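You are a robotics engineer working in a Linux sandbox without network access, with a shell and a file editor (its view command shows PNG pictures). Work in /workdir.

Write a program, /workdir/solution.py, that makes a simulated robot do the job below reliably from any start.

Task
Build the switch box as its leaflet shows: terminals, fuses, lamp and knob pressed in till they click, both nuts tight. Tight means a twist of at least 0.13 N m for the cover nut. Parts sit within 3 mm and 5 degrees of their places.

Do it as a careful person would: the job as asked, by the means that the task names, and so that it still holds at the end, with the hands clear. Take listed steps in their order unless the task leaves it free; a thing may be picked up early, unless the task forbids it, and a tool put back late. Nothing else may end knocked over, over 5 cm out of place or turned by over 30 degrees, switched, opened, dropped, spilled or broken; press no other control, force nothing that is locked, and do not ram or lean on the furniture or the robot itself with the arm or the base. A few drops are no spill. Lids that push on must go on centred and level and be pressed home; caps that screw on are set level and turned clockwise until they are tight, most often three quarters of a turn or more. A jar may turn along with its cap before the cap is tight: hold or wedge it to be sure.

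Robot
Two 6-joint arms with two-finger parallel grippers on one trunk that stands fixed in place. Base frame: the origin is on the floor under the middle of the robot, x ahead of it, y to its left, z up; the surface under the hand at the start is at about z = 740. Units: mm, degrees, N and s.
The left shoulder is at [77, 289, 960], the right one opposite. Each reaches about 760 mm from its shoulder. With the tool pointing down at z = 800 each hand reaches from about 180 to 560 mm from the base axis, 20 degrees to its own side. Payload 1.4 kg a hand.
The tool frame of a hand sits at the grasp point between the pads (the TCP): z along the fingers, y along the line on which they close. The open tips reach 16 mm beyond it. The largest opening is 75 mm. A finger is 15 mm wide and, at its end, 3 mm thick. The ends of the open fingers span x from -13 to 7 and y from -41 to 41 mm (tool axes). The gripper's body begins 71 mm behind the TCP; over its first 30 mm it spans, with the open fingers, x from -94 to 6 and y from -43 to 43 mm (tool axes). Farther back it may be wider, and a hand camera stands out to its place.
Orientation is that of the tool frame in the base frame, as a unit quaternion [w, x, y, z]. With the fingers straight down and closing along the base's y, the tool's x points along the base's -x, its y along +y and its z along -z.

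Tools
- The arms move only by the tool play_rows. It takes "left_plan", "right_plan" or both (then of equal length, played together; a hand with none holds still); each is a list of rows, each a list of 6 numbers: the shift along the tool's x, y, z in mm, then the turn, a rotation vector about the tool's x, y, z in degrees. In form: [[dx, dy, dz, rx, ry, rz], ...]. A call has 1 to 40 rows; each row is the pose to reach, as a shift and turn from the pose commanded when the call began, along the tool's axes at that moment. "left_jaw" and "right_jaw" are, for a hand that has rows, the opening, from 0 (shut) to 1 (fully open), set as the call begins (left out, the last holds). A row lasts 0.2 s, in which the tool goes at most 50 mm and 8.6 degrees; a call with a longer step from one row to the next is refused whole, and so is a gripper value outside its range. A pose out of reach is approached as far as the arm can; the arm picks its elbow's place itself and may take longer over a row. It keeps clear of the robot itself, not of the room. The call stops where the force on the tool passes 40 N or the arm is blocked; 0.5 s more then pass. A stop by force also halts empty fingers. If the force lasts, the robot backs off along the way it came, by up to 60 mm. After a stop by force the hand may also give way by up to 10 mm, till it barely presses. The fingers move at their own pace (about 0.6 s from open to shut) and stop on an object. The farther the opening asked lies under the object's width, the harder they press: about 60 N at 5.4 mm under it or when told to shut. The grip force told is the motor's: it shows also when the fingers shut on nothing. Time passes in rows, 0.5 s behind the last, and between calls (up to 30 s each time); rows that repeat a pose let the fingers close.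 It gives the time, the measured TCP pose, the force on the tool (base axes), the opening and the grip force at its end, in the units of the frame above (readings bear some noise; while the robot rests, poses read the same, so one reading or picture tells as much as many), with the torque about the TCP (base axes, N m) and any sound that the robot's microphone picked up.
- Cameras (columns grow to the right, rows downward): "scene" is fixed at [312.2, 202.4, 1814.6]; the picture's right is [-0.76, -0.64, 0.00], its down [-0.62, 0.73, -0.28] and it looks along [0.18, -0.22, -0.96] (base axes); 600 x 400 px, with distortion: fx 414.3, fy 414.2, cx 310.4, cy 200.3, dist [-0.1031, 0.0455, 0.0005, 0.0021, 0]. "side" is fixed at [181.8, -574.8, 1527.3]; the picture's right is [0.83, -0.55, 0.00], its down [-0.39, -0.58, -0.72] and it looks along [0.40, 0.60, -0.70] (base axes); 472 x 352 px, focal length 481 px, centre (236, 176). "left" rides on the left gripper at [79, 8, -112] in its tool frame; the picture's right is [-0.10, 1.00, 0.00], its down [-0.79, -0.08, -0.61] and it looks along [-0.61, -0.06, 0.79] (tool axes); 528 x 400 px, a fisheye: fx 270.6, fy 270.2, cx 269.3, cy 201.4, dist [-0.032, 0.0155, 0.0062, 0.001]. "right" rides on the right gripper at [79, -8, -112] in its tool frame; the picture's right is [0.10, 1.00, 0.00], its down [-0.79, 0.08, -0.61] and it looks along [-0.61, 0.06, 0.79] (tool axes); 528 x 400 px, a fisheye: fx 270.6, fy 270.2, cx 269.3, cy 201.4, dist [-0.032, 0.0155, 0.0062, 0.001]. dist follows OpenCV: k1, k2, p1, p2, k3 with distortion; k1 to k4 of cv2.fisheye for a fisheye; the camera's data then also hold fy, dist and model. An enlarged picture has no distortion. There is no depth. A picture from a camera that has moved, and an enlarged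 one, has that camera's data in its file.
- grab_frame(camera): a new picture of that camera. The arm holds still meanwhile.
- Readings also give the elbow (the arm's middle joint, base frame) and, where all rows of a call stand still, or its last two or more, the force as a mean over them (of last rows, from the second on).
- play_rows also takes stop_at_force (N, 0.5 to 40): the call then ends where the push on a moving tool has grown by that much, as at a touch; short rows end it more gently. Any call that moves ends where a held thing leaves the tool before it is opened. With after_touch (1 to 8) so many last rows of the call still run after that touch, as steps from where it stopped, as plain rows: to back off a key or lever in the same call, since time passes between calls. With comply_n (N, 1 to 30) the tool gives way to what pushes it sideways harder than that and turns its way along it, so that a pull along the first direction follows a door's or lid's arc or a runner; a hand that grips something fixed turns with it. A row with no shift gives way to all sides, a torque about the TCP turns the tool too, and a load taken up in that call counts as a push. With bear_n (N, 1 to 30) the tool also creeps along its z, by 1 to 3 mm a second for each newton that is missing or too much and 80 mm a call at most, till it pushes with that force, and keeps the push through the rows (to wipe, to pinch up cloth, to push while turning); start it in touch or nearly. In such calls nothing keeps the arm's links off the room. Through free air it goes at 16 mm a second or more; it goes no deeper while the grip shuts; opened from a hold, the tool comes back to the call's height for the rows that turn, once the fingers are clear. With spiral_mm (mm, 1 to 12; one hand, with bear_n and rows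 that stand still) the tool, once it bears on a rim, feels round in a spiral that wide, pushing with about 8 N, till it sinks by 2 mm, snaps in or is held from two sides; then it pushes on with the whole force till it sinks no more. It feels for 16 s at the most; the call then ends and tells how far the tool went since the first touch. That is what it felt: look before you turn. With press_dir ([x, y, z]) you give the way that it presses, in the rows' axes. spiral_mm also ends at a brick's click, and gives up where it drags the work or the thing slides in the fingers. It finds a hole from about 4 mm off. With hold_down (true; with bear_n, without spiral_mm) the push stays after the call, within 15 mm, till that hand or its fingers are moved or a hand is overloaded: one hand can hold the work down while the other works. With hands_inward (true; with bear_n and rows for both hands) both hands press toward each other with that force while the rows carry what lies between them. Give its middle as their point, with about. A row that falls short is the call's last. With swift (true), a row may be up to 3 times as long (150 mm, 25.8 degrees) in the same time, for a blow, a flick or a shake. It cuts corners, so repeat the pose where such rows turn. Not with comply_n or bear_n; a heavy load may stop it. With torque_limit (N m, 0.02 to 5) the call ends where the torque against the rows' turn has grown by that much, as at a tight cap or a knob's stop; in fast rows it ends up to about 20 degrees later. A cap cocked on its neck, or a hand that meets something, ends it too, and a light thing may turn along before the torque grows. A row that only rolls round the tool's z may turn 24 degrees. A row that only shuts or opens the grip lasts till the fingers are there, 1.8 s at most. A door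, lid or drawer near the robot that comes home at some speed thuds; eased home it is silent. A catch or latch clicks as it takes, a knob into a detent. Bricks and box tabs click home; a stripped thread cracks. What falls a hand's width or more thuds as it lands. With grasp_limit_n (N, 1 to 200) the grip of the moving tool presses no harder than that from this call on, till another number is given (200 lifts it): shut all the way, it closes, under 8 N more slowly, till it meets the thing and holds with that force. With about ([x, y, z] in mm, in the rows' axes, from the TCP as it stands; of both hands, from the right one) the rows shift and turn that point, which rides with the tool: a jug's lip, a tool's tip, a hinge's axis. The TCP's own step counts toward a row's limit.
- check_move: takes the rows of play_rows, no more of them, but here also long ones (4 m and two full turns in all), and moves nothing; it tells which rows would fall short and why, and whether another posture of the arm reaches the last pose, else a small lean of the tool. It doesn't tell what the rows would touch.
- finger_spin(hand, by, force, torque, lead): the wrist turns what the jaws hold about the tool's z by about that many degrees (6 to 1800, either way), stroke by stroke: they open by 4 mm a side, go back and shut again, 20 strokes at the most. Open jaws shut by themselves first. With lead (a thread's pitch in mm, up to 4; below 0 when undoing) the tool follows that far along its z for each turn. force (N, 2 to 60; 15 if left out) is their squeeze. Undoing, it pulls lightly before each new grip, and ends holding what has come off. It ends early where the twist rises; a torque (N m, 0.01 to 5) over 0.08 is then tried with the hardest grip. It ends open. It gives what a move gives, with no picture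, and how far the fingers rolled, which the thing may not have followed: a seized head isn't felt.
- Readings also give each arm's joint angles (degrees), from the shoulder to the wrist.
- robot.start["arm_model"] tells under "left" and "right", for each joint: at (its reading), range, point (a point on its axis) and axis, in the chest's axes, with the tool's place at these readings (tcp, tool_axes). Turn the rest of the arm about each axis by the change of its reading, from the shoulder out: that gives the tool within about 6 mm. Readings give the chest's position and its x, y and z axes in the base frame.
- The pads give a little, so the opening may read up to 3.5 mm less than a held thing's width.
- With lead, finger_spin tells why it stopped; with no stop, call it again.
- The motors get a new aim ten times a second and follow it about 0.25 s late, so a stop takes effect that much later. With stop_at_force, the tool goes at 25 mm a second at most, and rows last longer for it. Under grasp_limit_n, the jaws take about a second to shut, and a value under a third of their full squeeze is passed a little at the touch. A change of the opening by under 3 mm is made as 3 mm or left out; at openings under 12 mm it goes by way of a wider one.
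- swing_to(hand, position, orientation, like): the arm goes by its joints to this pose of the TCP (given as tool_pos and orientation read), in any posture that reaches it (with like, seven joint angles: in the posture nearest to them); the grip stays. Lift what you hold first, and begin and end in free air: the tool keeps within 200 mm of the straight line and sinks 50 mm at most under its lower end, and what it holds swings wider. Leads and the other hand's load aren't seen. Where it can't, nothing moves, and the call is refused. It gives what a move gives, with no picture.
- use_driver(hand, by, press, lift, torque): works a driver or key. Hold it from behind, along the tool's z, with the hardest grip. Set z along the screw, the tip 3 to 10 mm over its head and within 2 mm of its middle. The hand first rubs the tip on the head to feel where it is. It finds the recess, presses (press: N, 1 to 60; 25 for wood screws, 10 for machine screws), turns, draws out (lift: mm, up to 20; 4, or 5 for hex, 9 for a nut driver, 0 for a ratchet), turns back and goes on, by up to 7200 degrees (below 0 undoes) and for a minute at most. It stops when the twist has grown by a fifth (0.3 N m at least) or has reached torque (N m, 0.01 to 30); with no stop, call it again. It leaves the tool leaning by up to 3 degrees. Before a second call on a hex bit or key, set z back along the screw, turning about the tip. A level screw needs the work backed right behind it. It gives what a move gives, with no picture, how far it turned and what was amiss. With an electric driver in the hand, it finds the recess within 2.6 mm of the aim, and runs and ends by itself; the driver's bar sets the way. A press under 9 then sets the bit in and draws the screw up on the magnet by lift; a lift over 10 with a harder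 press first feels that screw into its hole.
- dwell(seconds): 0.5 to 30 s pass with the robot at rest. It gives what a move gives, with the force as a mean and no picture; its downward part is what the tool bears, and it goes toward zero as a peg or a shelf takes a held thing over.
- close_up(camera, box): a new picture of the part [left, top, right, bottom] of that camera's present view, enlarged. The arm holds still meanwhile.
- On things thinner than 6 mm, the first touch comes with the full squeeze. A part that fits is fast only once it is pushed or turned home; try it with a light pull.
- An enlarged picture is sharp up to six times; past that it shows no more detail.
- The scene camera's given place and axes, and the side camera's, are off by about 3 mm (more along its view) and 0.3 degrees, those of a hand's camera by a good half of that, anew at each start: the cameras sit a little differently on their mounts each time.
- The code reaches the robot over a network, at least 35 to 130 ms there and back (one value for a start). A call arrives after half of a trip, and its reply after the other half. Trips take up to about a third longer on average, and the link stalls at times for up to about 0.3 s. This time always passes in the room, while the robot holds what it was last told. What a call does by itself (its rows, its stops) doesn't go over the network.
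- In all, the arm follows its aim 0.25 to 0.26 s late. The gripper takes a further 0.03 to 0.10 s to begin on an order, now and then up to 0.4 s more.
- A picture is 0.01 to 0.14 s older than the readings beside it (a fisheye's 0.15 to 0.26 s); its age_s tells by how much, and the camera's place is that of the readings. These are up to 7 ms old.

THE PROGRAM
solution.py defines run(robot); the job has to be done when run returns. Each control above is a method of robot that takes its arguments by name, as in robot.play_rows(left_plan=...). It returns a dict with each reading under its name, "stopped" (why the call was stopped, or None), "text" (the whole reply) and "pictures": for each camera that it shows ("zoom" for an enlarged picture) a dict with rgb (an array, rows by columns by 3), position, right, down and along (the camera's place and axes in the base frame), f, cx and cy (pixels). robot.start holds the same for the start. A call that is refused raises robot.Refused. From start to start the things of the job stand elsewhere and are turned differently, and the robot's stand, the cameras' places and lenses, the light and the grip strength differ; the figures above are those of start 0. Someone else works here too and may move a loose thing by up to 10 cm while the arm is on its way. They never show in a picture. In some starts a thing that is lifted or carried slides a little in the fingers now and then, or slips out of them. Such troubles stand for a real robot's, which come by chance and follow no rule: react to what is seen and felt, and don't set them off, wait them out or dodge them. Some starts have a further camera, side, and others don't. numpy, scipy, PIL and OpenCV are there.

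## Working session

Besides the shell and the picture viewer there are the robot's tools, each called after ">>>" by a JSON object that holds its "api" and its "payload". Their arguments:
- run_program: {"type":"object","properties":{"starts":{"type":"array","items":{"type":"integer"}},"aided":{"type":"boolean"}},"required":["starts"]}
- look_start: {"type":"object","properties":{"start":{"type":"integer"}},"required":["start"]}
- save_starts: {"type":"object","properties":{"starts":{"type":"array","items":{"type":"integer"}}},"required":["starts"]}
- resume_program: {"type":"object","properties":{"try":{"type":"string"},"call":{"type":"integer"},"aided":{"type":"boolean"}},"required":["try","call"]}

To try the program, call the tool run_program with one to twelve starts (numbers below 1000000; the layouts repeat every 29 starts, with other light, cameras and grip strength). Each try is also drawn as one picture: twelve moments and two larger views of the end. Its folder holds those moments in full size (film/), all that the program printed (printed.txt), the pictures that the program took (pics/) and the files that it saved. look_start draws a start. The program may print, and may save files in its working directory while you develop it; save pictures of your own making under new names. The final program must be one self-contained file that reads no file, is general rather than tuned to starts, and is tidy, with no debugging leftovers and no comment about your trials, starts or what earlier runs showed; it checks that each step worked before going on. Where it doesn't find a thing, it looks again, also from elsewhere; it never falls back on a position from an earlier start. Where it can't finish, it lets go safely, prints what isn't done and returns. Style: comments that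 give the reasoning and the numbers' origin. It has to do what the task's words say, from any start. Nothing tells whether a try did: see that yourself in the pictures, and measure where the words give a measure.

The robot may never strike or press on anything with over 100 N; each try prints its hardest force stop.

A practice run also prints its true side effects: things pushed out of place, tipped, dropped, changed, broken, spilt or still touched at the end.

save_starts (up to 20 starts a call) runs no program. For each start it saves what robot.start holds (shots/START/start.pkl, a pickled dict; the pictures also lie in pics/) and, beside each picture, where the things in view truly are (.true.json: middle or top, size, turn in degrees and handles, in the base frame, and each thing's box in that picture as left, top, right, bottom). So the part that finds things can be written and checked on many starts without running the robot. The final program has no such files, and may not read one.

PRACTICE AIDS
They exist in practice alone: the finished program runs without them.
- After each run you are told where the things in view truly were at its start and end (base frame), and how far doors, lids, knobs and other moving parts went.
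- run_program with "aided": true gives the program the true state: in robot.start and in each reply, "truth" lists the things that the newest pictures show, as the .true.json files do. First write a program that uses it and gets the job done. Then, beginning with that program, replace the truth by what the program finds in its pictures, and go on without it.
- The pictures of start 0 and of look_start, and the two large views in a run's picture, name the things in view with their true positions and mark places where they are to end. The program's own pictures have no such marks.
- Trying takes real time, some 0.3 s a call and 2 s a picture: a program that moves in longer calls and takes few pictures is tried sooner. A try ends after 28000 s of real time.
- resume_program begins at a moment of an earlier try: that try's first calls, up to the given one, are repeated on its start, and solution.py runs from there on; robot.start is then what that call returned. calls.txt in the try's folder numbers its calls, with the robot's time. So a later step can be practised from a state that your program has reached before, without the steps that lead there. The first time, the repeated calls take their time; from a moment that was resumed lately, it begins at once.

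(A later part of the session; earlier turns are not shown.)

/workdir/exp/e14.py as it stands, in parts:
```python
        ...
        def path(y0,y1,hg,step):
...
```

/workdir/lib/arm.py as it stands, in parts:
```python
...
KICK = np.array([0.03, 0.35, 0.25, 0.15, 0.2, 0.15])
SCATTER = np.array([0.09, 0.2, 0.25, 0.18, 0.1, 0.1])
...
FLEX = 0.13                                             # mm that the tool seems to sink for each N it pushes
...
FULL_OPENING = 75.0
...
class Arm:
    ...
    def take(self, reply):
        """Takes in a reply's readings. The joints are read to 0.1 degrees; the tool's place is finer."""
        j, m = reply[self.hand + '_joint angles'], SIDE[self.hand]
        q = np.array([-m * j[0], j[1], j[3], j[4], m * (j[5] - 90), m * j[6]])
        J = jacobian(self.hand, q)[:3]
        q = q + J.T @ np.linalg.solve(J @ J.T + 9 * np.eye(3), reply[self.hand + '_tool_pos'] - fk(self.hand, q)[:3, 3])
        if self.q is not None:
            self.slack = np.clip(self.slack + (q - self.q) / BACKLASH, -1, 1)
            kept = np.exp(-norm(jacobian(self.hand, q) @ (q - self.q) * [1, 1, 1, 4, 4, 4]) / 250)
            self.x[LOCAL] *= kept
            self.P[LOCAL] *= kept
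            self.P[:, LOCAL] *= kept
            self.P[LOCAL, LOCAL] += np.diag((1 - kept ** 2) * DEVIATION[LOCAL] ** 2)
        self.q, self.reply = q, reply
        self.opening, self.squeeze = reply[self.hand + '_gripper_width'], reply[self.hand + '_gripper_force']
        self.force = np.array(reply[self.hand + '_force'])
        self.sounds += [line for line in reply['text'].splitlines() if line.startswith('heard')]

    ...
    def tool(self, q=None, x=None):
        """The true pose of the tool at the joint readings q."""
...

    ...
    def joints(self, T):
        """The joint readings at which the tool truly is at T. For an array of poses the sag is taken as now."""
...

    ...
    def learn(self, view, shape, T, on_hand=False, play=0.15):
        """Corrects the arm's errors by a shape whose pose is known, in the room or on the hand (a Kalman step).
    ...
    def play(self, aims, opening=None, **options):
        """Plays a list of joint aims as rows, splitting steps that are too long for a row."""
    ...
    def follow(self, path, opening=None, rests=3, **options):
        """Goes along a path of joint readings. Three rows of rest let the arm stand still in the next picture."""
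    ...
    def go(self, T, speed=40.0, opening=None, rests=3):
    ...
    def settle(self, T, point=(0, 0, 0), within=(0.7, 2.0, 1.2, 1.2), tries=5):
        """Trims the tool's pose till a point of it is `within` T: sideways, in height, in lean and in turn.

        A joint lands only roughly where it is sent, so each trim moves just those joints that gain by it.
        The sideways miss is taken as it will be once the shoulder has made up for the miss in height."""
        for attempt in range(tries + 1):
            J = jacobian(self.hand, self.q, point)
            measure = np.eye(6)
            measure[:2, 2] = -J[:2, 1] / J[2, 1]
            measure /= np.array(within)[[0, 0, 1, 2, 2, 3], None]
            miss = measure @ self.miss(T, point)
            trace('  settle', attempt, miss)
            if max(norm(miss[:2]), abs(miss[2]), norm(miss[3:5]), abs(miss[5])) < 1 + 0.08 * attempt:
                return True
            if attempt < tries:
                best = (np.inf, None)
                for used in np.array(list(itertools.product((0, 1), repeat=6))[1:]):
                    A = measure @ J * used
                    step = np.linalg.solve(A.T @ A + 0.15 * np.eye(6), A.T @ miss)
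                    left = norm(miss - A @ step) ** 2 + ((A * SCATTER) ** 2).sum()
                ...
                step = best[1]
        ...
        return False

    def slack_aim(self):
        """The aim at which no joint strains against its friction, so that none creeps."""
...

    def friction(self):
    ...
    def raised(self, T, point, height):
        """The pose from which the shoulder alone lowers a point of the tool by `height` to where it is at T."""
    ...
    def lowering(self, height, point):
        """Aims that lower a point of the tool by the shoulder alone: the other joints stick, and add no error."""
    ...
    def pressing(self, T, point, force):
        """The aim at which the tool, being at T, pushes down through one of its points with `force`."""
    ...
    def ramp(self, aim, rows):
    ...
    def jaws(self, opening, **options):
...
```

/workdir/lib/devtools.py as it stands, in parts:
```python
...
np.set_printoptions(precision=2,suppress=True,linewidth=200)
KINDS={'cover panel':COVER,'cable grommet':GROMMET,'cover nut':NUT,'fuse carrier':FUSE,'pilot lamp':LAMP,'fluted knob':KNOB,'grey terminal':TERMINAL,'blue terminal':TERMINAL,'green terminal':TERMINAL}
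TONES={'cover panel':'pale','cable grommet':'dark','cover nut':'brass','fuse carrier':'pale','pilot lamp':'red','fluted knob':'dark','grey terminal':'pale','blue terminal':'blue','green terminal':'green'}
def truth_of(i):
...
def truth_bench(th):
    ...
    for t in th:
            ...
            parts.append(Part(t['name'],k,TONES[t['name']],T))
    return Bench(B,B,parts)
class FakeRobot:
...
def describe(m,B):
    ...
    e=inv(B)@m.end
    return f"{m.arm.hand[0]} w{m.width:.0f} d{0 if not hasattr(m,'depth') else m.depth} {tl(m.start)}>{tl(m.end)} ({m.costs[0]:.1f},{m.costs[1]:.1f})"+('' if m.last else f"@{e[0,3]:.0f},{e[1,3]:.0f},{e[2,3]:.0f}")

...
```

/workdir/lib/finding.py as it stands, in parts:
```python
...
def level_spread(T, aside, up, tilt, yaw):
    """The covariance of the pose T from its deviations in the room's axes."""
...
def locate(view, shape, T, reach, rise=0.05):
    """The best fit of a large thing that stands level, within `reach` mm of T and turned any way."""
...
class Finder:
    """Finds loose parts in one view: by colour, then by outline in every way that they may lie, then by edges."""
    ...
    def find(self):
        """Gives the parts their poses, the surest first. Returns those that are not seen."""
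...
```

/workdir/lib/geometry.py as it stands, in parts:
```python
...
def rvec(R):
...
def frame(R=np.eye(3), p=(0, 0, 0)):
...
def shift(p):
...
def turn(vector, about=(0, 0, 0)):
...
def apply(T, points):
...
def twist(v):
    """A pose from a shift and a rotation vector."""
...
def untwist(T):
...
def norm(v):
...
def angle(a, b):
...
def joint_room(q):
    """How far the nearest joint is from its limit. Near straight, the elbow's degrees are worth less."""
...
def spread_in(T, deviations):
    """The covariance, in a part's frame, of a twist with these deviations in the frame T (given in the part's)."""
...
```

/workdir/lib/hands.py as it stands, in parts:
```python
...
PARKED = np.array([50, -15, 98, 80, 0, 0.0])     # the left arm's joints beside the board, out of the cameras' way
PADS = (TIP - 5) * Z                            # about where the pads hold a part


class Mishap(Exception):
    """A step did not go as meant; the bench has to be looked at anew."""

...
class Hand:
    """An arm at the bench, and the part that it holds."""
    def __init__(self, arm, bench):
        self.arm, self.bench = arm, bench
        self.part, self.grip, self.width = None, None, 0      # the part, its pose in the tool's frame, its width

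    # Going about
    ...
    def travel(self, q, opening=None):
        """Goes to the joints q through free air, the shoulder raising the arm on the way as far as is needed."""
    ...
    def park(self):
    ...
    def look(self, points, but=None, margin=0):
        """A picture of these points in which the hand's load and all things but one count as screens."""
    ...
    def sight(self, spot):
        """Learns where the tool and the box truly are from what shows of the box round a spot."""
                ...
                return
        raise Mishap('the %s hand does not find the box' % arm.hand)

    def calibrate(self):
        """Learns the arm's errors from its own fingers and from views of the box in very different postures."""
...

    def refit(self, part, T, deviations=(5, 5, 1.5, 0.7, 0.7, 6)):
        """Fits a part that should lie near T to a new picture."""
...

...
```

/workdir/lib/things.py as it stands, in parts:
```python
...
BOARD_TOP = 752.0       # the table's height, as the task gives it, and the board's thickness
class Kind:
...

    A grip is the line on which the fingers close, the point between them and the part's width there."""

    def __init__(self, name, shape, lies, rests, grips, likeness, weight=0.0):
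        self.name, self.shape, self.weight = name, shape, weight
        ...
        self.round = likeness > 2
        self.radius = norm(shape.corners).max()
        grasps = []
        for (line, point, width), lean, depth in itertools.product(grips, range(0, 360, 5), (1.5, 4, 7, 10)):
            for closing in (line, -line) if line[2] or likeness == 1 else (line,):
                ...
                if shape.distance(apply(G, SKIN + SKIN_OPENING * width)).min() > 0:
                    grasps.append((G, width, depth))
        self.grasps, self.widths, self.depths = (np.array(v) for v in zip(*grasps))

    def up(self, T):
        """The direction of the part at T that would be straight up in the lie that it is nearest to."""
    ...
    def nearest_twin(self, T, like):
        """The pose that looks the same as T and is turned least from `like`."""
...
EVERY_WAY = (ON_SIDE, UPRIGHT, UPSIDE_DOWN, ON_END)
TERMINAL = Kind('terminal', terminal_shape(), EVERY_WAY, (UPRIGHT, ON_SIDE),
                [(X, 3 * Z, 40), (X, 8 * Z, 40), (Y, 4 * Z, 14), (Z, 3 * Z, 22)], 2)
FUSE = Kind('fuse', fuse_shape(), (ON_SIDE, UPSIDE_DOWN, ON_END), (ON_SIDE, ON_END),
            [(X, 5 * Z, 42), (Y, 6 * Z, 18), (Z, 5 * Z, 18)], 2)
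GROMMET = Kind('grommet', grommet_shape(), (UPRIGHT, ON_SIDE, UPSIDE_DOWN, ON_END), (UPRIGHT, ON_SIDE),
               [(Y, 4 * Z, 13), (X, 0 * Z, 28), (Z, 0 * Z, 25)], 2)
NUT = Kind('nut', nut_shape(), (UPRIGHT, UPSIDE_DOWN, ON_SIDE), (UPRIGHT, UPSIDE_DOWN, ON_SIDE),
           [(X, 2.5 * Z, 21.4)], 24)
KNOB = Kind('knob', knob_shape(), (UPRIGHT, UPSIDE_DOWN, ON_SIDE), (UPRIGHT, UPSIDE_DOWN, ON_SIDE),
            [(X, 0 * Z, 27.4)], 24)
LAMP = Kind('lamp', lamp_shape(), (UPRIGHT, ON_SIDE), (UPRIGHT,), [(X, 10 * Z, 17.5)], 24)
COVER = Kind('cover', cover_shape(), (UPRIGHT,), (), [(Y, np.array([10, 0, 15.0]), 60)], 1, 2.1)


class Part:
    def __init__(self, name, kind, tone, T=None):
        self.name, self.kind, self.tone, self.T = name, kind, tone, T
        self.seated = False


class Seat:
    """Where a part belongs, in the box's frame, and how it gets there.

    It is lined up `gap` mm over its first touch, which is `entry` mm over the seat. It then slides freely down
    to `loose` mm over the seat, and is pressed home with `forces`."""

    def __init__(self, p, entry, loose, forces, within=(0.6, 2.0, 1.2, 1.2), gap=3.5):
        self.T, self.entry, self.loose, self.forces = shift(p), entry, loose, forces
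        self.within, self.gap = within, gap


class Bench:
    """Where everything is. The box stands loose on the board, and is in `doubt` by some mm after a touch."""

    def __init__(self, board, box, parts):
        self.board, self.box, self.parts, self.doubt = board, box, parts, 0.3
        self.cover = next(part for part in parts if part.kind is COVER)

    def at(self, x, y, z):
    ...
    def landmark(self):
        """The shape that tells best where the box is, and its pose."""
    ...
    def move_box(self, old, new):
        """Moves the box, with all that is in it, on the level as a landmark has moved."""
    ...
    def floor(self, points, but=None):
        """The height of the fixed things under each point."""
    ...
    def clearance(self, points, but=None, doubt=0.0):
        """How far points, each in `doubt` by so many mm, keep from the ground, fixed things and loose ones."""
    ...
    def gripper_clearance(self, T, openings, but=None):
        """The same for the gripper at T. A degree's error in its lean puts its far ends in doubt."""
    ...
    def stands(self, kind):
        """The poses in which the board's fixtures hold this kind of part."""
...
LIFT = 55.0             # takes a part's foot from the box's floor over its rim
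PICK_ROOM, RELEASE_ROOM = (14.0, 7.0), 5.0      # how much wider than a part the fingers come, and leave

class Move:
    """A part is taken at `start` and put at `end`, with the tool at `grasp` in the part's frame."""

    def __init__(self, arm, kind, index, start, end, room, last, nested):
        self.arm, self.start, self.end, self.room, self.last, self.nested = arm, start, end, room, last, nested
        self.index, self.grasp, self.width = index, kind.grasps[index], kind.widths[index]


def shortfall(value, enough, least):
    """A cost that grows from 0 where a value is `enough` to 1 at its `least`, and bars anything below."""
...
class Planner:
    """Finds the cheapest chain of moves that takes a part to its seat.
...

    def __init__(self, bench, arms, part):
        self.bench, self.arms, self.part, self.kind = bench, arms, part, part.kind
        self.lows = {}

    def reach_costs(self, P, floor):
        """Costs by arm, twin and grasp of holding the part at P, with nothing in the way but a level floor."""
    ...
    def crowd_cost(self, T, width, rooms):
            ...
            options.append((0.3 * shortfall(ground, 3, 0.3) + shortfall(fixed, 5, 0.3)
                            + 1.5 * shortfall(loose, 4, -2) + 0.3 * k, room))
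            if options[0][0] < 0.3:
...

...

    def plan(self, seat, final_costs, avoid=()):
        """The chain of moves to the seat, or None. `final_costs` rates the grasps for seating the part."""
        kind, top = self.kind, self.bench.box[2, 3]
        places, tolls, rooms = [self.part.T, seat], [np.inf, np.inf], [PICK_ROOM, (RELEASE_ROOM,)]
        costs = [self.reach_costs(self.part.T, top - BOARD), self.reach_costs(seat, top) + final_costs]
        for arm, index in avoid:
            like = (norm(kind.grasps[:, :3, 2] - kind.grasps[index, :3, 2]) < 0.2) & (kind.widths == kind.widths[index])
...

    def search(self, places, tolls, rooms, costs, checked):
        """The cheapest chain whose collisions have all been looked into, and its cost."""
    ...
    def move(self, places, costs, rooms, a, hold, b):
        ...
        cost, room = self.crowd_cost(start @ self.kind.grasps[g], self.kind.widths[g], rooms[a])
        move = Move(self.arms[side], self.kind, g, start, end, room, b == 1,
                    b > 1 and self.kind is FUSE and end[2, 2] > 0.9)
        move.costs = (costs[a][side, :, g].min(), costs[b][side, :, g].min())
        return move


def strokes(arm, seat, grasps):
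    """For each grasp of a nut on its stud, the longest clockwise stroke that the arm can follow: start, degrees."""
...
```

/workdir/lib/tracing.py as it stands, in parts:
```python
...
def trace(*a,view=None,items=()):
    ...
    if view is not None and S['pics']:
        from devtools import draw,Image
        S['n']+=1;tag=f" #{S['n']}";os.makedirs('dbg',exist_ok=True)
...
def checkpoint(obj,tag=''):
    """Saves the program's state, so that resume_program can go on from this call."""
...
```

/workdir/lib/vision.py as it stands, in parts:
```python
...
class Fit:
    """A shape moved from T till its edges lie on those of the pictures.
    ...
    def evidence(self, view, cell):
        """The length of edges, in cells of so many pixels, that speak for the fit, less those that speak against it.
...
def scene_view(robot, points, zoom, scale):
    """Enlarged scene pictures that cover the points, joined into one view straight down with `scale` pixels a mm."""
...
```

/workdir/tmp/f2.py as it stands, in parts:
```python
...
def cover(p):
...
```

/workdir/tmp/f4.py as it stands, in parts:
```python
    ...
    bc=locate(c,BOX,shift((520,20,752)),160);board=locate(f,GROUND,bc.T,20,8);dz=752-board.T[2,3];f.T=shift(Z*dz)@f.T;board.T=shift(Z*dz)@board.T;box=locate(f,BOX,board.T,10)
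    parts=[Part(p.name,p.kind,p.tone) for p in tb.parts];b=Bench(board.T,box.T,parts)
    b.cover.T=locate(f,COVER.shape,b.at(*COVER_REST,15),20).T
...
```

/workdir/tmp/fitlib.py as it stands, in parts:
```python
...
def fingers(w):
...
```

```bash
cd /workdir; cp -r lib lib_ctx4; python3 - <<'E'
s=open('lib/things.py').read()
s=s.replace("""        self.radius = norm(shape.corners).max()
""","""        self.radius = norm(shape.corners).max()
        self.foot, self.crown = shape.low[2] * Z, np.r_[grips[0][1][:2], shape.high[2]]
""")
a=s.index("class Part:");b=s.index("class Bench:")
s=s[:a]+'''class Part:
    """A part and its pose (None while that is unknown). It is `seated` once it has entered its seat."""

    def __init__(self, name, kind, tone, T=None):
        self.name, self.kind, self.tone, self.T = name, kind, tone, T
        self.seated = self.done = False


class Seat:
    """Where a part belongs, in the box's frame, and how it gets there.

    It is lined up `gap` mm over its first touch, which is `entry` mm over the seat, to `within` (see Arm.settle);
    it has least play along `tight`. It then slides freely down to `loose` mm over the seat, and is made fast by a
    'click', by its 'thread' or by a light 'push'."""

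    def __init__(self, p, fastening, entry, loose, tight=(X, Y), within=(0.6, 2.5, 1.2, 1.2), gap=4.0):
        self.T, self.fastening, self.entry, self.loose = shift(p), fastening, entry, loose
        self.tight, self.within, self.gap = tight, within, gap


'''+s[b:]
s=s.replace('''    def __init__(self, board, box, parts):
        self.board, self.box, self.parts, self.doubt = board, box, parts, 0.3
''','''    def __init__(self, parts, board=None, box=None):
        self.parts, self.board, self.box, self.doubt = parts, board, box, 0.3
''')
s=s.replace('''    def __init__(self, bench, arms, part):
        self.bench, self.arms, self.part, self.kind = bench, arms, part, part.kind
        self.lows = {}
''','''    def __init__(self, bench, arms, part, nudge):
        self.bench, self.arms, self.part, self.kind = bench, arms, part, part.kind
        self.nudge, self.lows = nudge, {}       # by so many mm the gripper may push loose neighbours aside
''')
s=s.replace("1.5 * shortfall(loose, 4, -2)","1.5 * shortfall(loose, 4, -self.nudge)")
s=s.replace('''    def plan(self, seat, final_costs, avoid=()):
        """The chain of moves to the seat, or None. `final_costs` rates the grasps for seating the part."""
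        kind, top = self.kind, self.bench.box[2, 3]
        places, tolls, rooms = [self.part.T, seat], [np.inf, np.inf], [PICK_ROOM, (RELEASE_ROOM,)]
        costs = [self.reach_costs(self.part.T, top - BOARD), self.reach_costs(seat, top) + final_costs]
''','''    def seating_costs(self, seat):
        """Costs by arm and grasp of seating the part: it is best pressed by upright fingers, gripped as is first listed."""
        kind, T = self.kind, self.bench.box @ seat.T
        costs = np.where(kind.seats_by, 0.5 * (1 + kind.grasps[:, 2, 2]), np.inf) + np.zeros((len(self.arms), 1))
        if seat.fastening == 'thread':
            costs += [shortfall(strokes(arm, T, kind.grasps)[1], 200, 60) for arm in self.arms]
        return self.reach_costs(T, self.bench.box[2, 3]) + costs[:, None]

    def plan(self, seat, avoid):
        """The chain of moves to the seat, or None. Holds (arm, grasp) to `avoid` are those that have failed."""
        kind, top = self.kind, self.bench.box[2, 3]
        places, tolls, rooms = [self.part.T, self.bench.box @ seat.T], [np.inf, np.inf], [PICK_ROOM, RELEASE_ROOM[-1:]]
        costs = [self.reach_costs(self.part.T, top - BOARD), self.seating_costs(seat)]
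''')
s=s.replace("""PICK_ROOM, RELEASE_ROOM = (14.0, 7.0), 5.0      # how much wider than a part the fingers come, and leave""",
"""PICK_ROOM, RELEASE_ROOM = (14.0, 7.0), (14.0, 9.0, 5.0)     # how much wider than a part the fingers come, and leave""")
s=s.replace('''    A grip is the line on which the fingers close, the point between them and the part's width there."""
''','''    A grip is the line on which the fingers close, the point between them and the part's width there. The first
    `seating` grips leave the fingers room at the part's seat."""
''')
s=s.replace("def __init__(self, name, shape, lies, rests, grips, likeness, weight=0.0):","def __init__(self, name, shape, lies, rests, grips, seating, likeness, weight=0.0):")
s=s.replace("for (line, point, width), lean, depth in itertools.product(grips, range(0, 360, 5), (1.5, 4, 7, 10)):","for (k, (line, point, width)), lean, depth in itertools.product(enumerate(grips), range(0, 360, 5), (1.5, 4, 7, 10)):")
s=s.replace("grasps.append((G, width, depth))","grasps.append((G, width, depth, k < seating))")
s=s.replace("self.grasps, self.widths, self.depths = (np","self.grasps, self.widths, self.depths, self.seats_by = (np")
s=s.replace("(Z, 3 * Z, 22)], 2)","(Z, 3 * Z, 22)], 2, 2)").replace("(Z, 5 * Z, 18)], 2)","(Z, 5 * Z, 18)], 2, 2)").replace("(Z, 0 * Z, 25)], 2)","(Z, 0 * Z, 25)], 1, 2)")
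s=s.replace("21.4)], 24)","21.4)], 1, 24)").replace("27.4)], 24)","27.4)], 1, 24)").replace("17.5)], 24)","17.5)], 1, 24)").replace("60)], 1, 2.1)","60)], 1, 1, 2.1)")
s=s.replace('''it is best pressed by upright fingers, gripped as is first listed."""''','''upright fingers press best, and a nut needs long strokes."""''')
open('lib/things.py','w').write(s)

s=open('lib/arm.py').read()
s=s.replace('''        The sideways miss is taken as it will be once the shoulder has made up for the miss in height."""''','''        The sideways miss is taken as it will be once the shoulder has made up for the miss in height.
        Returns the miss that is left, in multiples of `within`."""''')
a=s.index("            if max(norm(miss[:2]), abs(miss[2])");b=s.index("    def slack_aim")
s=s[:a]+'''            worst = max(norm(miss[:2]), abs(miss[2]), norm(miss[3:5]), abs(miss[5]))
            if worst < 1 + 0.08 * attempt or attempt == tries:
                return worst
            best = (np.inf, None)
            for used in np.array(list(itertools.product((0, 1), repeat=6))[1:]):
                A = measure @ J * used
                step = np.linalg.solve(A.T @ A + 0.15 * np.eye(6), A.T @ miss)
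                left = norm(miss - A @ step) ** 2 + ((A * SCATTER) ** 2).sum()
                best = min(best, (left, step), key=lambda option: option[0])
            step = best[1]
            aim = self.slack_aim() + step + np.sign(step) * self.friction()
            self.play([aim + np.sign(step) * KICK, aim, aim])

'''+s[b:]
s=s.replace("""        self.force = np.array(reply[self.hand + '_force'])
""","""        self.force, self.torque = np.array(reply[self.hand + '_force']), np.array(reply[self.hand + '_wrist_torque'])
""")
open('lib/arm.py','w').write(s)

s=open('lib/devtools.py').read()
s=s.replace("return Bench(B,B,parts)","return Bench(parts,B,B)")
open('lib/devtools.py','w').write(s)
for f in ('tmp/f3.py','tmp/f4.py'):
    s=open(f).read().replace("Bench(board.T,box.T,parts)","Bench(parts,board.T,box.T)");open(f,'w').write(s)

s=open('lib/hands.py').read()
a=s.index("    def refit(self")
s=s[:a]+'''    def refit(self, part, starts, deviations):
        """The fit to a new picture of a part that should lie near one of these poses, the first by preference."""
        shape, fits = part.kind.shape, []
        view = self.look(apply(starts[0], shape.corners), part, 30)
        view.screens += [(BOX, self.bench.box, 0.5), (FIXTURES, self.bench.board, 0.3)]
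        scale = view.f / norm((view.T - starts[0])[:3, 3])
        for T in starts:
            spread = level_spread(T, *deviations)
            tries = [T] + search(view, shape, T, 2.5 * max(deviations[:2]) * scale, (-8, 0, 8), 3)
            fits += [Fit([view], shape, start, spread, prior=T) for start in tries]
            for fit in fits[-len(tries):]:
                fit.worth = fit.evidence(view, 1.6 * scale) * (1 if T is starts[0] else 0.85) - 0.15 * fit.strain
        fit = max(fits, key=lambda fit: fit.worth)
        trace('refit', part.name, fit.count, fit.found, fit.strain, fit.T[:3, 3], (fit.T - starts[0])[:3, 3], rvec(fit.T @ inv(starts[0])), np.array([f.worth for f in fits]), view=view, items=[(shape, fit.T)])
        return fit

    def holding(self):
        """Whether the fingers stand as they should on the part. The pads give by about 1 mm."""
        return abs(self.arm.opening + 1 - self.width) < 3

    def check_grip(self):
        """Measures how the part sits in the fingers. The pads square it; it can shift only in their plane."""
        arm, shape = self.arm, self.part.kind.shape
        if not self.holding():
            raise Mishap('the %s is not in the fingers' % self.part.name)
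        view = self.look(apply(arm.tool() @ self.grip, shape.corners), self.part, 40)
        view.screens[1:] = []
        spread, fits = spread_in(inv(self.grip) @ shift(PADS), (3, 0.5, 3, 1, 6, 1)), []
        for swings, reach in (((0,), 30), ((-30, -20, -10, 0, 10, 20, 30), 90)):
            for swing in swings:
                T = arm.tool() @ turn(Y * swing, PADS) @ self.grip
                fits += [Fit([view], shape, start, spread, prior=T) for start in [T] + search(view, shape, T, reach, count=2)]
            fit = max(fits, key=lambda fit: fit.found - 0.005 * fit.strain)
            if fit.found > 0.6:
                break
        trace('grip', self.part.name, arm.opening, fit.count, fit.found, fit.strain, untwist(shift(-PADS) @ inv(arm.tool()) @ fit.T @ inv(self.grip) @ shift(PADS)), view=view, items=[(shape, fit.T)])
        if fit.found < 0.35:
            raise Mishap('the %s does not sit in the fingers as it should' % self.part.name)
        self.grip = inv(arm.tool()) @ fit.T

    # Taking and leaving

    def reachable(self, T, opening, part):
        """Whether the tool can be at T, as it is to hold the part."""
        ground, fixed, _ = self.bench.gripper_clearance(T, [opening], part)
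        return joint_room(self.arm.joints(T)) > 0 and min(ground, fixed) > -1.5

    def pick(self, part, move):
        """Takes a part. Returns False, with its pose put right, if it does not lie as the move needs it."""
        arm, kind = self.arm, part.kind
        opening = min(move.width + move.room, FULL_OPENING)
        self.travel(arm.joints(shift(Z * LIFT) @ move.start @ move.grasp), opening)
        # From above, a small part looks much the same when it is turned over, end for end.
        flipped = [] if kind is COVER else [move.start @ turn(180 * axis) for axis in (X, Y)[:len(kind.twins) == 2 or 1]]
        fit = self.refit(part, [move.start] + flipped, (4, 1.5, 0.7 if angle(kind.up(move.start), Z) < 1 else 4, 6))
        if fit.found < 0.42:
            raise Mishap('the %s is not where it was' % part.name)
        start = kind.nearest_twin(fit.T, move.start)
        T, change = start @ move.grasp, untwist(inv(move.start) @ start)
        part.T = start
        if norm(change[:3]) > 9 or norm(change[3:]) > 12:
            return False
        above = shift(Z * (apply(start, kind.shape.corners)[:, 2].max() - apply(T, TIP * Z)[2] + 7)) @ T
        arm.go(above)
        arm.settle(above, TIP * Z, (min(1.5, move.room / 6), 4, 2, 2), 3)
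        arm.go(T, 25)
        arm.settle(T, TIP * Z, (1.8, 1.3, 2.5, 2.5), 2)
        miss = arm.miss(T, TIP * Z)
        trace('at grasp', miss)
        if norm(miss[:3]) > 6:
            raise Mishap('the fingers meet something at the %s' % part.name)
        # The pads centre and square the part; what the tool misses in their plane stays.
        off = untwist(shift(-PADS) @ inv(arm.tool()) @ T @ shift(PADS)) * [1, 0, 1, 0, 1, 0]
        self.grip, self.width = shift(PADS) @ twist(off) @ shift(-PADS) @ inv(move.grasp), move.width
        arm.jaws(0, grasp_limit_n=HARDEST_GRIP)
        trace('shut', arm.opening, arm.squeeze)
        if not self.holding():
            arm.jaws(opening)
            raise Mishap('the fingers miss the %s' % part.name)
        self.part, self.taken_at, part.T = part, T, None
        arm.load = kind.weight, self.grip[:3, 3]
        self.rise()
        return True

    def rise(self):
        self.arm.go(shift(Z * LIFT) @ self.arm.tool(), 50)

    def relax(self):
        self.arm.ramp(self.arm.slack_aim(), int(np.abs(self.arm.aim - self.arm.q).max() / 5) + 1)

    def release(self):
        """Takes the strain off the arm, opens the fingers as far as there is room and draws them straight up."""
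        arm, part = self.arm, self.part
        arm.load = 0, None
        self.relax()
        roomy = (room for room in RELEASE_ROOM if min(self.bench.gripper_clearance(arm.tool(), [self.width + room], part)) > 1)
        arm.jaws(self.width + next(roomy, RELEASE_ROOM[-1]), grasp_limit_n=HARDEST_GRIP)
        self.part = None
        self.rise()

    def carry(self, end):
        """Carries the part to above the pose `end`, and makes sure that it can be put there as it is held now."""
        for _ in range(2):
            T = end @ inv(self.grip)
            self.travel(self.arm.joints(shift(Z * LIFT) @ T))
            self.check_grip()
            if not self.reachable(end @ inv(self.grip), self.width, self.part):
                raise Mishap('the %s has slid too far in the fingers' % self.part.name)
            if norm(rvec(inv(T) @ end @ inv(self.grip))) < 8:
                break

    def lay(self, move):
        """Lays the part down to take it anew."""
        arm, part = self.arm, self.part
        self.carry(move.end)
        T = move.end @ inv(self.grip)
        foot = apply(inv(T), move.end[:3, 3] - Z * 10)
        if move.nested:
            arm.learn(self.look(apply(move.end, 2 * part.kind.shape.corners)), FIXTURES, self.bench.board, play=0.7)
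        above = arm.raised(T, foot, 5) if not move.nested else shift(Z * 14) @ T
        arm.go(above)
        arm.settle(above, foot, (1.2, 3, 2, 2) if move.nested else (5, 3, 2, 5), 3)
        if move.nested:
            arm.go(shift(-Z * 2) @ T, 20)
        else:
            arm.play(arm.lowering(2.5 - arm.miss(T, foot)[2], foot))
        miss = arm.miss(T, foot)
        trace('laid', miss, arm.force)
        self.release()
        part.T = shift(-miss[:3] * [1, 1, 0]) @ move.end

    def put_back(self):
        """Sets the part down where it was taken, however it sits in the fingers now."""
        points = apply(self.taken_at @ self.grip, self.part.kind.shape.skin)
        T = shift(Z * max(0, (self.bench.floor(points, self.part) - points[:, 2]).max() - 1)) @ self.taken_at
        self.travel(self.arm.joints(shift(Z * LIFT) @ T))
        self.arm.go(T, 30)
        self.release()

    def withdraw(self):
        """Leaves off whatever was going on, with the fingers empty, and parks."""
        arm = self.arm
        if self.part and (self.part.seated or arm.opening < 5):
            self.release()
        elif self.clearance(arm.tool(), arm.opening) < 20:
            self.relax()
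            self.rise()
        if self.part:
            self.put_back()
        self.park()

    # Seating

    def land(self, seat, end, aside):
        """Lines the part up over `end` (box's frame), a little aside, and lowers it past the first touch.

        Returns the tool's pose when the part is home and the part's foot in the tool's frame, or None if the arm
        would not stand where it should."""
        arm, bench = self.arm, self.bench

        def poised():
            foot = apply(self.grip, self.part.kind.foot)
            return arm.raised(bench.box @ shift(aside + Z * seat.entry) @ end @ inv(self.grip), foot, seat.gap), foot
        for _ in range(3):
            self.sight((bench.box @ end)[:3, 3])
            if norm(arm.miss(*poised())[:3]) < 6:
                break
            arm.go(poised()[0])
        self.check_grip()
        above, foot = poised()
        if arm.settle(above, foot, seat.within, 7) > 2.5:
            return None
        arm.play(arm.lowering(seat.gap + 7 - arm.miss(above, foot)[2], foot))
        bench.doubt = 2.0
        trace('landed', aside, arm.miss(bench.box @ end @ inv(self.grip), foot), arm.force, arm.q)
        return bench.box @ shift(aside) @ end @ inv(self.grip), foot

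    def press(self, home, point, force, height=0.0):
        """Presses down toward a height over the pose `home`. Returns the height that a point of the tool gets to."""
        self.arm.ramp(self.arm.pressing(shift(Z * height) @ home, point, force), 3)
        trace('press', force, self.arm.miss(home, point), self.arm.force, self.arm.sounds)
        return FLEX * force - self.arm.miss(home, point)[2]

    def enter(self, seat, end):
        """Gets the part started on its seat, trying a little to each side in turn, and slides it as far as it goes."""
        arm = self.arm
        self.carry(self.bench.box @ end)
        asides = [m * mm * axis for mm in (0.6, 1.2) for axis in seat.tight for m in (0, -1, 1)]
        for aside in asides[:9]:
            arm.sounds.clear()
            landing = self.land(seat, end, aside)
            if landing:
                home, foot = landing
                height = -arm.miss(home, foot)[2]
                # A chamfer may need a push to guide the part in.
                for force in (2, 7) if seat.fastening == 'click' else (2,):
                    if height > seat.entry - 1.8:
                        height = self.press(home, foot, force, seat.entry - 2)
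                if height < seat.entry - 1.8 and norm(arm.miss(home, foot)[:2]) < 5:
                    if height > seat.loose + 3:
                        arm.go(shift(Z * seat.loose) @ home, 25)
                        trace('slid', arm.miss(home, foot), arm.force)
                    return home, foot
                self.relax()
                arm.go(arm.raised(shift(Z * seat.entry) @ home, foot, seat.gap), 25)
        raise Mishap('the %s does not go in' % self.part.name)

    def press_home(self, seat, home, point):
        """Presses a part home. Returns whether it is fast: has clicked, if it is to."""
        if seat.fastening != 'click':
            self.press(home, point, 5)
            return seat.fastening == 'push'
        for force in CLICK_FORCES:
            self.press(home, point, force)
            if any('snap' in sound for sound in self.arm.sounds):
                return True
        return False

    def insert(self, seat, move):
        """Puts the part on its seat and leaves it there. Returns whether it is fast."""
        part, end = self.part, inv(self.bench.box) @ move.end
        if seat.fastening == 'thread':
            end = seat.T @ turn(Z * np.mean(self.stroke_ends(seat, move)))
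        home, foot = self.enter(seat, end)
        part.T, part.seated = self.bench.box @ end, True
        move.end = part.T
        fast = self.press_home(seat, home, foot)
        self.release()
        return fast

    def hover(self, part, move, opening=None):
        """Goes to where the hand was before it seated the part, and finds the box from there."""
        q = self.arm.joints(shift(Z * LIFT) @ frame(move.end[:3, :3], part.T[:3, 3]) @ move.grasp)
        if np.abs(q - self.arm.q).max() > 12 or opening is not None:
            self.travel(q, opening)
        seated, part.seated = part.seated, part.kind is not COVER      # the cover is not to be checked against itself
        try:
            self.sight(part.T[:3, 3])
        finally:
            part.seated = seated

    def inspect(self, part, seat, move):
        """Looks how a seated part stands. Returns its height over the seat."""
        self.hover(part, move)
        home = part.kind.nearest_twin(self.bench.box @ seat.T, part.T)
        fit = self.refit(part, [home, shift(Z * 0.6 * seat.entry) @ home], (1, 3, 1.5, 1.5))
        off = untwist(inv(home) @ fit.T)
        trace('INSPECT', part.name, off, fit.found)
        if fit.found < 0.35 or norm(off[:2]) > 4:
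            part.seated = False
            raise Mishap('the %s is not on its seat' % part.name)
        # The cover's holes have some play on the studs, about as much as a picture errs.
        part.T = home @ twist(off * [0.5, 0.5, 0, 0, 0, 0.5 * (not part.kind.round)])
        return off[2]

    def push(self, part, seat, move, height):
        """Presses a part home with the tips of the shut fingers. Returns whether it is fast."""
        arm = self.arm
        R = (move.end @ move.grasp)[:3, :3]
        point = np.array([0.5 - 6 * np.clip(10 * R[2, 0], -1, 1), 0, TIP])      # the tips' lower corner
        home = frame(R, apply(part.T, part.kind.crown) - R @ point)
        above = arm.raised(shift(Z * max(height, 0)) @ home, point, 5)
        arm.jaws(0)
        arm.go(above)
        arm.settle(above, point, (1.2, 3, 3, 5), 4)
        arm.sounds.clear()
        arm.play(arm.lowering(9 - arm.miss(above, point)[2], point))
        self.bench.doubt = 2.0
        fast = self.press_home(seat, home, point)
        self.relax()
        arm.go(shift(Z * LIFT) @ move.end @ move.grasp, 50)
        return fast

    # Screwing

    def stroke_ends(self, seat, move):
        """The nut's yaws between which the arm can follow it, held by the move's grasp, and keep clear."""
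        T = self.bench.box @ seat.T
        start, span = (value[0] for value in strokes(self.arm, T, move.grasp[None]))
        ends = []
        for sense in (1, -1):
            yaws = start - span / 2 + sense * np.arange(0, min(span / 2 - 3, 81), 8)
            clear = itertools.takewhile(lambda yaw: self.reachable(T @ turn(Z * yaw) @ move.grasp, move.width + NUT_ROOM, move.part), yaws)
            ends.append([yaws[0], *clear][-1])
        return ends

    def screw(self, nut, seat, move, height):
        """Turns a nut down that stands `height` mm over its seat, and tightens it. Returns whether it is tight.

        It is run down by a grip so light that the fingers slip on it before the box would turn along."""
        arm, bench = self.arm, self.bench
        first, last = self.stroke_ends(seat, move)
        foot, opening, bias = apply(inv(move.grasp), NUT.foot), move.width + NUT_ROOM, np.zeros(3)
        if first - last < 30:
            raise Mishap('there is no room to turn the nut')

        def pose(yaw, offset=(0, 0, 0)):
            return shift(offset) @ bench.box @ shift(Z * (max(height, 0) + 0.5)) @ seat.T @ turn(Z * yaw) @ move.grasp

        def sweep(start, end, step, offset=np.zeros(3)):
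            share = np.linspace(0, 1, int(abs(end - start) / step) + 3)[1:]
            share = share / 2 + (1 - np.cos(np.pi * share)) / 4
            return [arm.joints(pose(start + (end - start) * s, offset * s)) for s in share]
        self.travel(arm.joints(shift(Z * LIFT) @ pose(first)), opening)
        self.sight(nut.T[:3, 3])
        arm.go(pose(first, Z * 14))
        arm.settle(pose(first, Z * 14), foot, (1.5, 4, 2, 5), 3)
        arm.go(pose(first), 25)
        height += 0.3
        for count in itertools.count(1):
            if norm(arm.miss(pose(first), foot)[:3]) > 2.5:
                arm.settle(pose(first), foot, (1.8, 1.8, 3, 8), 3)
            if height < 0:
                break
            arm.load = -5, foot
            arm.follow([arm.q] * 4 + sweep(first, last, 12), 0, rests=2, swift=True, grasp_limit_n=LIGHT_GRIP)
            trace('stroke', count, height, arm.miss(pose(last), foot), arm.torque, arm.force, arm.opening, arm.squeeze)
            held, arm.load, bench.doubt = self.holding(), (0, None), 2.0
            height -= PITCH * (first - last) / 360
            # The quick way back ends a little off, and always alike.
            arm.follow([arm.q] * 2 + sweep(last, first, 16, bias), opening, swift=True)
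            bias = np.clip(bias + 0.6 * arm.miss(pose(first), foot)[:3], -5, 5)
            trace('back', arm.miss(pose(first), foot), bias)
            if not held:
                raise Mishap('the fingers miss the nut')
            if count % 5 == 0:
                self.sight(nut.T[:3, 3])
        # With the hardest grip, the push keeps the box from turning. The joints' friction reads as up to 0.1 N m.
        arm.jaws(0, grasp_limit_n=HARDEST_GRIP)
        self.part, self.grip, bench.doubt, twists = nut, inv(move.grasp), 2.0, []
        arm.load, start = (-12, foot), arm.tool()
        for degrees in np.arange(6, first - last, 6):
            arm.follow([arm.joints(turn(-Z * degrees, apply(start, foot)) @ start)], rests=1)
            twists.append(arm.torque[2])
            trace('tighten', degrees, arm.torque, arm.force, arm.squeeze, arm.miss(start, foot), arm.sounds)
            tight = self.holding() and (twists[-1] > TIGHT + 0.17 or min([0, 0, *twists][-3:]) > TIGHT + 0.08)
            if tight:
                break
        self.release()
        return tight
'''
s=s.replace('''PADS = (TIP - 5) * Z                            # about where the pads hold a part
''','''PADS = (TIP - 5) * Z                            # about where the pads hold a part
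LIGHT_GRIP, HARDEST_GRIP = 15, 200              # limits in N; the fingers slip on a nut at about 0.006 N m for each N
CLICK_FORCES = (8, 14, 20, 26, 31)              # N; for more, the aim would have to lead by more than the robot allows
PITCH, TIGHT, NUT_ROOM = 1.0, 0.13, 9.0         # an M6 thread; the task's twist; how much the fingers open to go back
''')
s=s.replace('''        self.part, self.grip, self.width = None, None, 0      # the part, its pose in the tool's frame, its width
''','''        # The part, its pose in the tool's frame, its width, and the tool's pose when it took the part.
        self.part, self.grip, self.width, self.taken_at = None, None, 0, None
''')
s=s.replace("flipped = [] if kind is COVER else [move.start @ turn(180 * axis) for axis in (X, Y)[:len(kind.twins) == 2 or 1]]","flipped = [] if kind is COVER else [move.start @ turn(180 * X)]")
open('lib/hands.py','w').write(s)

s=open('lib/things.py').read()
s=s.replace('''    def __init__(self, arm, kind, index, start, end, room, last, nested):
        self.arm, self.start, self.end, self.room, self.last, self.nested = arm, start, end, room, last, nested
        self.index, self.grasp, self.width = index, kind.grasps[index], kind.widths[index]
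''','''    def __init__(self, arm, part, index, start, end, room, last):
        self.arm, self.part, self.start, self.end, self.room, self.last = arm, part, start, end, room, last
        self.index, self.grasp, self.width = index, part.kind.grasps[index], part.kind.widths[index]
        self.nested = part.kind is FUSE and end[2, 2] > 0.9 and not last
''')
s=s.replace('''        move = Move(self.arms[side], self.kind, g, start, end, room, b == 1,
                    b > 1 and self.kind is FUSE and end[2, 2] > 0.9)
        move.costs = (costs[a][side, :, g].min(), costs[b][side, :, g].min())
        return move
''','''        move = Move(self.arms[side], self.part, g, start, end, room, b == 1)
        move.costs = (costs[a][side, :, g].min(), costs[b][side, :, g].min())
        return move
''')
open('lib/things.py','w').write(s)
E
cat > lib/job.py <<'E'
from hands import *

# ----------------------------------------------------------------------------------------------------
# The job
# ----------------------------------------------------------------------------------------------------


def leaflet():
    """The parts with their seats, in the leaflet's order. The heights follow from the shapes."""
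    steps = [(Part(name + ' terminal', TERMINAL, tone), Seat((RAIL_X, y, 18.6), 'click', 8.2, 3, (Y,)))
             for name, tone, y in zip(('green', 'blue', 'grey'), ('green', 'blue', 'pale'), SLOTS)]
    steps += [(Part('fuse carrier', FUSE, 'pale'), Seat((RAIL_X, y, 23.0), 'click', 8.7, 8)) for y in HOLDERS]
    steps += [(Part('cable grommet', GROMMET, 'dark'), Seat((NOTCH_X, y, 29.3), 'push', 21.3, 0, (X,), (0.45, 2.5, 1.2, 1.5), 7))
              for y in (NOTCH_Y, -NOTCH_Y)]
    steps += [(Part('cover panel', COVER, 'pale'), Seat((0, 0, COVER_TOP), 'push', 16, 0, within=(0.6, 2.5, 0.8, 0.35), gap=4.5))]
    steps += [(Part('cover nut', NUT, 'brass'), Seat((0, y, 52.3), 'thread', 13, 6, within=(0.6, 3, 1.2, 3), gap=4.5))
              for y in STUDS]
    steps += [(Part('fluted knob', KNOB, 'dark'), Seat((*SHAFT, 53.5), 'click', 9.5, 3, within=(0.6, 2.5, 1.2, 3))),
              (Part('pilot lamp', LAMP, 'red'), Seat((*LAMP_HOLE, 45.2), 'click', 15.8, 3, within=(0.6, 2.5, 1.2, 3)))]
    return steps


def patch(x0, x1, y0, y1):
    """A grid of points on the board's level."""
    return np.array(list(itertools.product(np.linspace(x0, x1, 30), np.linspace(y0, y1, 50), [BOARD_TOP])))


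class Job:
    def __init__(self, robot):
        self.robot, self.steps = robot, leaflet()
        self.bench = Bench([part for part, _ in self.steps])
        self.hands = {arm: Hand(arm, self.bench) for arm in (Arm(robot, side) for side in SIDE)}
        self.troubles = Mishap, Blocked, robot.Refused
        self.correction = np.eye(4)         # of the scene camera's place

    # Finding

    def overview(self):
        """An enlarged scene picture of the board and a margin round it."""
        (x, y), (dx, dy) = self.bench.board[:2, 3], BOARD_HALF + 75
        view = scene_view(self.robot, patch(x - dx, x + dx - 30, y - dy, y + dy), 5.5, 2.0)
        view.T = self.correction @ view.T
        return view

    def find_board(self):
        """Finds the box in the arms' reach and the board round it. The board's height corrects the camera's."""
        bench = self.bench
        for _ in range(3):
            fit = locate(scene_view(self.robot, patch(330, 720, -300, 330), 2.5, 1.0), BOX, shift((520, 20, BOARD_TOP)), 160)
            if fit.found > 0.45:
                bench.board = bench.box = fit.T
                view = self.overview()
                board = locate(view, GROUND, fit.T, 20, 8).T
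                self.correction = shift(Z * (BOARD_TOP - board[2, 3]))
                bench.board, bench.box, view.T = self.correction @ board, self.correction @ board, self.correction @ view.T
                return view
        raise Mishap('the box is not to be seen')

    def survey(self, view=None):
        """Finds the box and all loose parts anew, with both arms parked."""
        bench, view = self.bench, view or self.overview()
        shape, T = bench.landmark()
        fit = locate(view, shape, T, 120)
        trace('survey box', fit.found, untwist(inv(T) @ fit.T))
        if fit.found < 0.45:
            raise Mishap('the box is not to be seen')
        bench.move_box(T, fit.T)
        loose = [part for part in bench.parts if not part.seated]
        for part in loose:
            part.T = None
        if bench.cover in loose:
            loose.remove(bench.cover)
            fit = locate(view, COVER.shape, bench.at(*COVER_REST, NEST_TOP + 3), 120)
            bench.cover.T = fit.T if fit.found > 0.45 else None
        missing = Finder(view, bench, loose).find()
        trace('SURVEY missing', [p.name for p in missing], view=view, items=[(p.kind.shape, p.T) for p in bench.parts if p.T is not None] + [(BOX, bench.box)])

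    # Working

    def use(self, arm):
        """The hand of an arm, once the other one is out of its way."""
        for other, hand in self.hands.items():
            if other is not arm:
                hand.park()
        return self.hands[arm]

    def plan(self, name, seat, failed):
        """The moves that bring a loose part of this name to a seat, the nearest one if it can be taken."""
        parts = [part for part in self.bench.parts if part.name == name and not part.seated and part.T is not None]
        parts.sort(key=lambda part: norm((self.bench.box @ seat.T - part.T)[:3, 3]))
        for nudge, part in itertools.product((2, 15), parts):
            moves = Planner(self.bench, list(self.hands), part, nudge).plan(seat, failed)
            if moves:
                trace('PLAN', name, [__import__('devtools').describe(move, self.bench.box) for move in moves])
                return moves
        raise Mishap('no %s is %s' % (name, 'in reach' if parts else 'to be seen'))

    def install(self, name, seat):
        """Brings a part to a seat, makes it fast and sees that it is home. Goes on from wherever a mishap leaves it."""
        move, fast, failed, troubled = None, False, [], False
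        for _ in range(10):
            try:
                if troubled:
                    for hand in self.hands.values():
                        hand.withdraw()
                    self.survey()
                    troubled = False
                if not (move and move.part.seated):
                    for move in self.plan(name, seat, failed):
                        hand = self.use(move.arm)
                        if not hand.pick(move.part, move):
                            break
                        if not move.last:
                            hand.lay(move)
                    if not hand.part:
                        continue
                    fast = hand.insert(seat, move)
                if self.finish(seat, move, fast):
                    return True
            except self.troubles as trouble:
                print('%s: %s' % (name, trouble))
                trace('TROUBLE', name, trouble)
                troubled = True
                failed += [(move.arm, move.index)] if move else []
        return False

    def finish(self, seat, move, fast):
        """Works on a seated part till it is fast and a picture shows it home."""
        hand, part = self.use(move.arm), move.part
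        for attempt in range(5):
            height = hand.inspect(part, seat, move)
            # A click may have gone unheard; a part that is home after two hard pushes more is taken as fast.
            part.done = height < (2.5 if fast else 0.7) and (fast or attempt > 1 and seat.fastening == 'click')
            if part.done:
                return True
            fast = (hand.screw if seat.fastening == 'thread' else hand.push)(part, seat, move, height)
        return False

    def prepare(self):
        for arm in self.hands:
            arm.swing(PARKED * [SIDE[arm.hand], 1, 1, 1, 1, 1])
        self.survey(self.find_board())
        for hand in self.hands.values():
            if not self.use(hand.arm).calibrate():
                raise Mishap('the %s hand does not find the box' % hand.arm.hand)

    def do(self):
        self.prepare()
        for part, seat in self.steps:
            checkpoint(self, part.name)
            if not self.install(part.name, seat):
                return


def run(robot):
    job = Job(robot)
    try:
        job.do()
    except job.troubles as trouble:
        print(trouble)
    for hand in job.hands.values():
        try:
            hand.withdraw()
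        except job.troubles as trouble:
            print(trouble)
    undone = [part.name for part in job.bench.parts if not part.done]
    print('Not done: ' + ', '.join(undone) if undone else 'The switch box is built.')
E
python3 - <<'E'
s=open('/workdir/lib/devtools.py').read()
s=s.replace("d{0 if not hasattr(m,'depth') else m.depth}","d{m.part.kind.depths[m.index]}")
open('/workdir/lib/devtools.py','w').write(s)
E
cat > tmp/p2.py <<'E'
"""Plans the whole job offline on the stored benches."""
import sys,time;sys.path.insert(0,'/workdir/lib')
from devtools import *
from job import *
import tracing
B=pickle.load(open('/workdir/tmp/benches.pkl','rb'))
class R(FakeRobot): Refused=KeyError
for i in [int(a) for a in sys.argv[1:] if a.isdigit()] or range(29):
    j=Job(R(i));b=j.bench
    if i in B: b.board,b.box,ps=B[i]
    else: tb=truth_bench(truth_of(i));b.board=b.box=tb.box;ps=[(p.name,p.T) for p in tb.parts]
    ps=list(ps)
    for p in b.parts:
        k=[n for n,(name,T) in enumerate(ps) if name==p.name][0];p.T=ps.pop(k)[1]
    out=[];tot=0;t0=time.time()
    for p,seat in j.steps:
        t=time.time()
        try: pl=j.plan(p.name,seat,[])
        except Mishap as e: out.append(f'  NONE {e}');continue
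        tot+=len(pl);worst=max(max(m.costs[0],m.costs[1]-(0 if not m.last else .6)) for m in pl)
        extra=''
        if seat.fastening=='thread': e=j.hands[pl[-1].arm].stroke_ends(seat,pl[-1]);extra=f' stroke {e[0]-e[1]:.0f}'
        if '-v' in sys.argv or len(pl)>3 or worst>0.9 or extra and e[0]-e[1]<100: out.append(f"   {p.name[:8]} {time.time()-t:.1f}s "+' | '.join(describe(m,b.box) for m in pl)+extra)
        q=pl[0].part;q.T=b.box@seat.T;q.seated=True
    print(i,'moves',tot,f'{time.time()-t0:.0f}s',*['\n'+o for o in out],flush=True)
E
cd tmp; timeout 300 python3 p2.py 0 5 -v
```

```text
0 moves 17 12s 
   green te 2.0s r w40 d4.0 BD0>BD0 (0.0,0.0)@-131,-30,7 | r w40 d1.5 BD35>CD55 (0.0,0.8) 
   blue ter 2.3s l w40 d1.5 CD45>BD45 (0.2,0.0)@-131,-30,14 | l w40 d4.0 BD0>BD0 (0.0,0.2) 
   grey ter 1.6s r w40 d1.5 CD45>BD45 (0.2,0.0)@-131,-30,14 | l w40 d1.5 CD25>CD25 (0.0,0.4) 
   fuse car 1.3s r w42 d1.5 CD40>CD40 (0.1,0.0)@-131,-290,9 | r w42 d4.0 BD35>CD55 (0.0,0.7) 
   fuse car 1.0s r w42 d1.5 CD50>BD40 (0.0,0.1)@34,-235,16 | r w18 d1.5 CD35>CD35 (0.0,0.3) 
   cable gr 0.2s l w13 d10.0 CD15>CD15 (0.0,0.0) 
   cable gr 0.1s r w13 d10.0 CD20>CD20 (0.0,0.0) 
   cover pa 0.1s l w60 d10.0 CD25>CD25 (0.0,0.1) 
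   cover nu 0.9s l w21 d4.0 CD5>CD5 (0.0,0.0) stroke 160 
   cover nu 1.0s r w21 d1.5 CD35>CD35 (0.0,0.3) stroke 128 
   fluted k 1.6s r w27 d1.5 CD35>CD35 (0.0,0.2) 
   pilot la 0.2s r w18 d4.0 BD25>BD25 (0.0,0.1)
5 moves 18 18s 
   green te 6.1s r w40 d4.0 BD0>BD0 (0.0,0.0)@-130,-150,7 | r w40 d1.5 BD35>CD55 (0.0,0.0)@-130,-150,14 | r w40 d7.0 CD40>CD40 (0.0,0.2) 
   blue ter 1.4s r w40 d10.0 BD0>BD0 (0.0,0.0)@-130,-170,14 | l w40 d1.5 CD40>CD40 (0.0,0.2) 
   grey ter 2.8s r w40 d1.5 CD35>CD35 (0.1,0.1)@-130,-170,7 | r w40 d1.5 BD35>CD55 (0.0,0.0)@-130,-170,14 | l w40 d7.0 CD40>CD40 (0.0,0.9) 
   fuse car 1.9s r w42 d4.0 CD25>CD25 (0.1,0.0)@-130,-170,9 | r w42 d4.0 BD35>CD55 (0.0,0.7) 
   fuse car 0.6s r w18 d1.5 CD20>CD20 (0.0,0.2) 
   cable gr 0.1s l w13 d10.0 CD15>CD15 (0.0,0.0) 
   cable gr 0.1s r w13 d10.0 CD15>CD15 (0.0,0.0) 
   cover pa 0.1s l w60 d10.0 CD35>CD35 (0.0,0.1) 
   cover nu 1.4s l w21 d1.5 CD30>CD30 (0.0,0.2) stroke 128 
   cover nu 0.8s r w21 d4.0 CD15>CD15 (0.0,0.1) stroke 160 
   fluted k 2.5s r w27 d1.5 BD20>BD20 (0.0,0.0) 
   pilot la 0.1s r w18 d4.0 BD0>BD0 (0.0,0.0)
```

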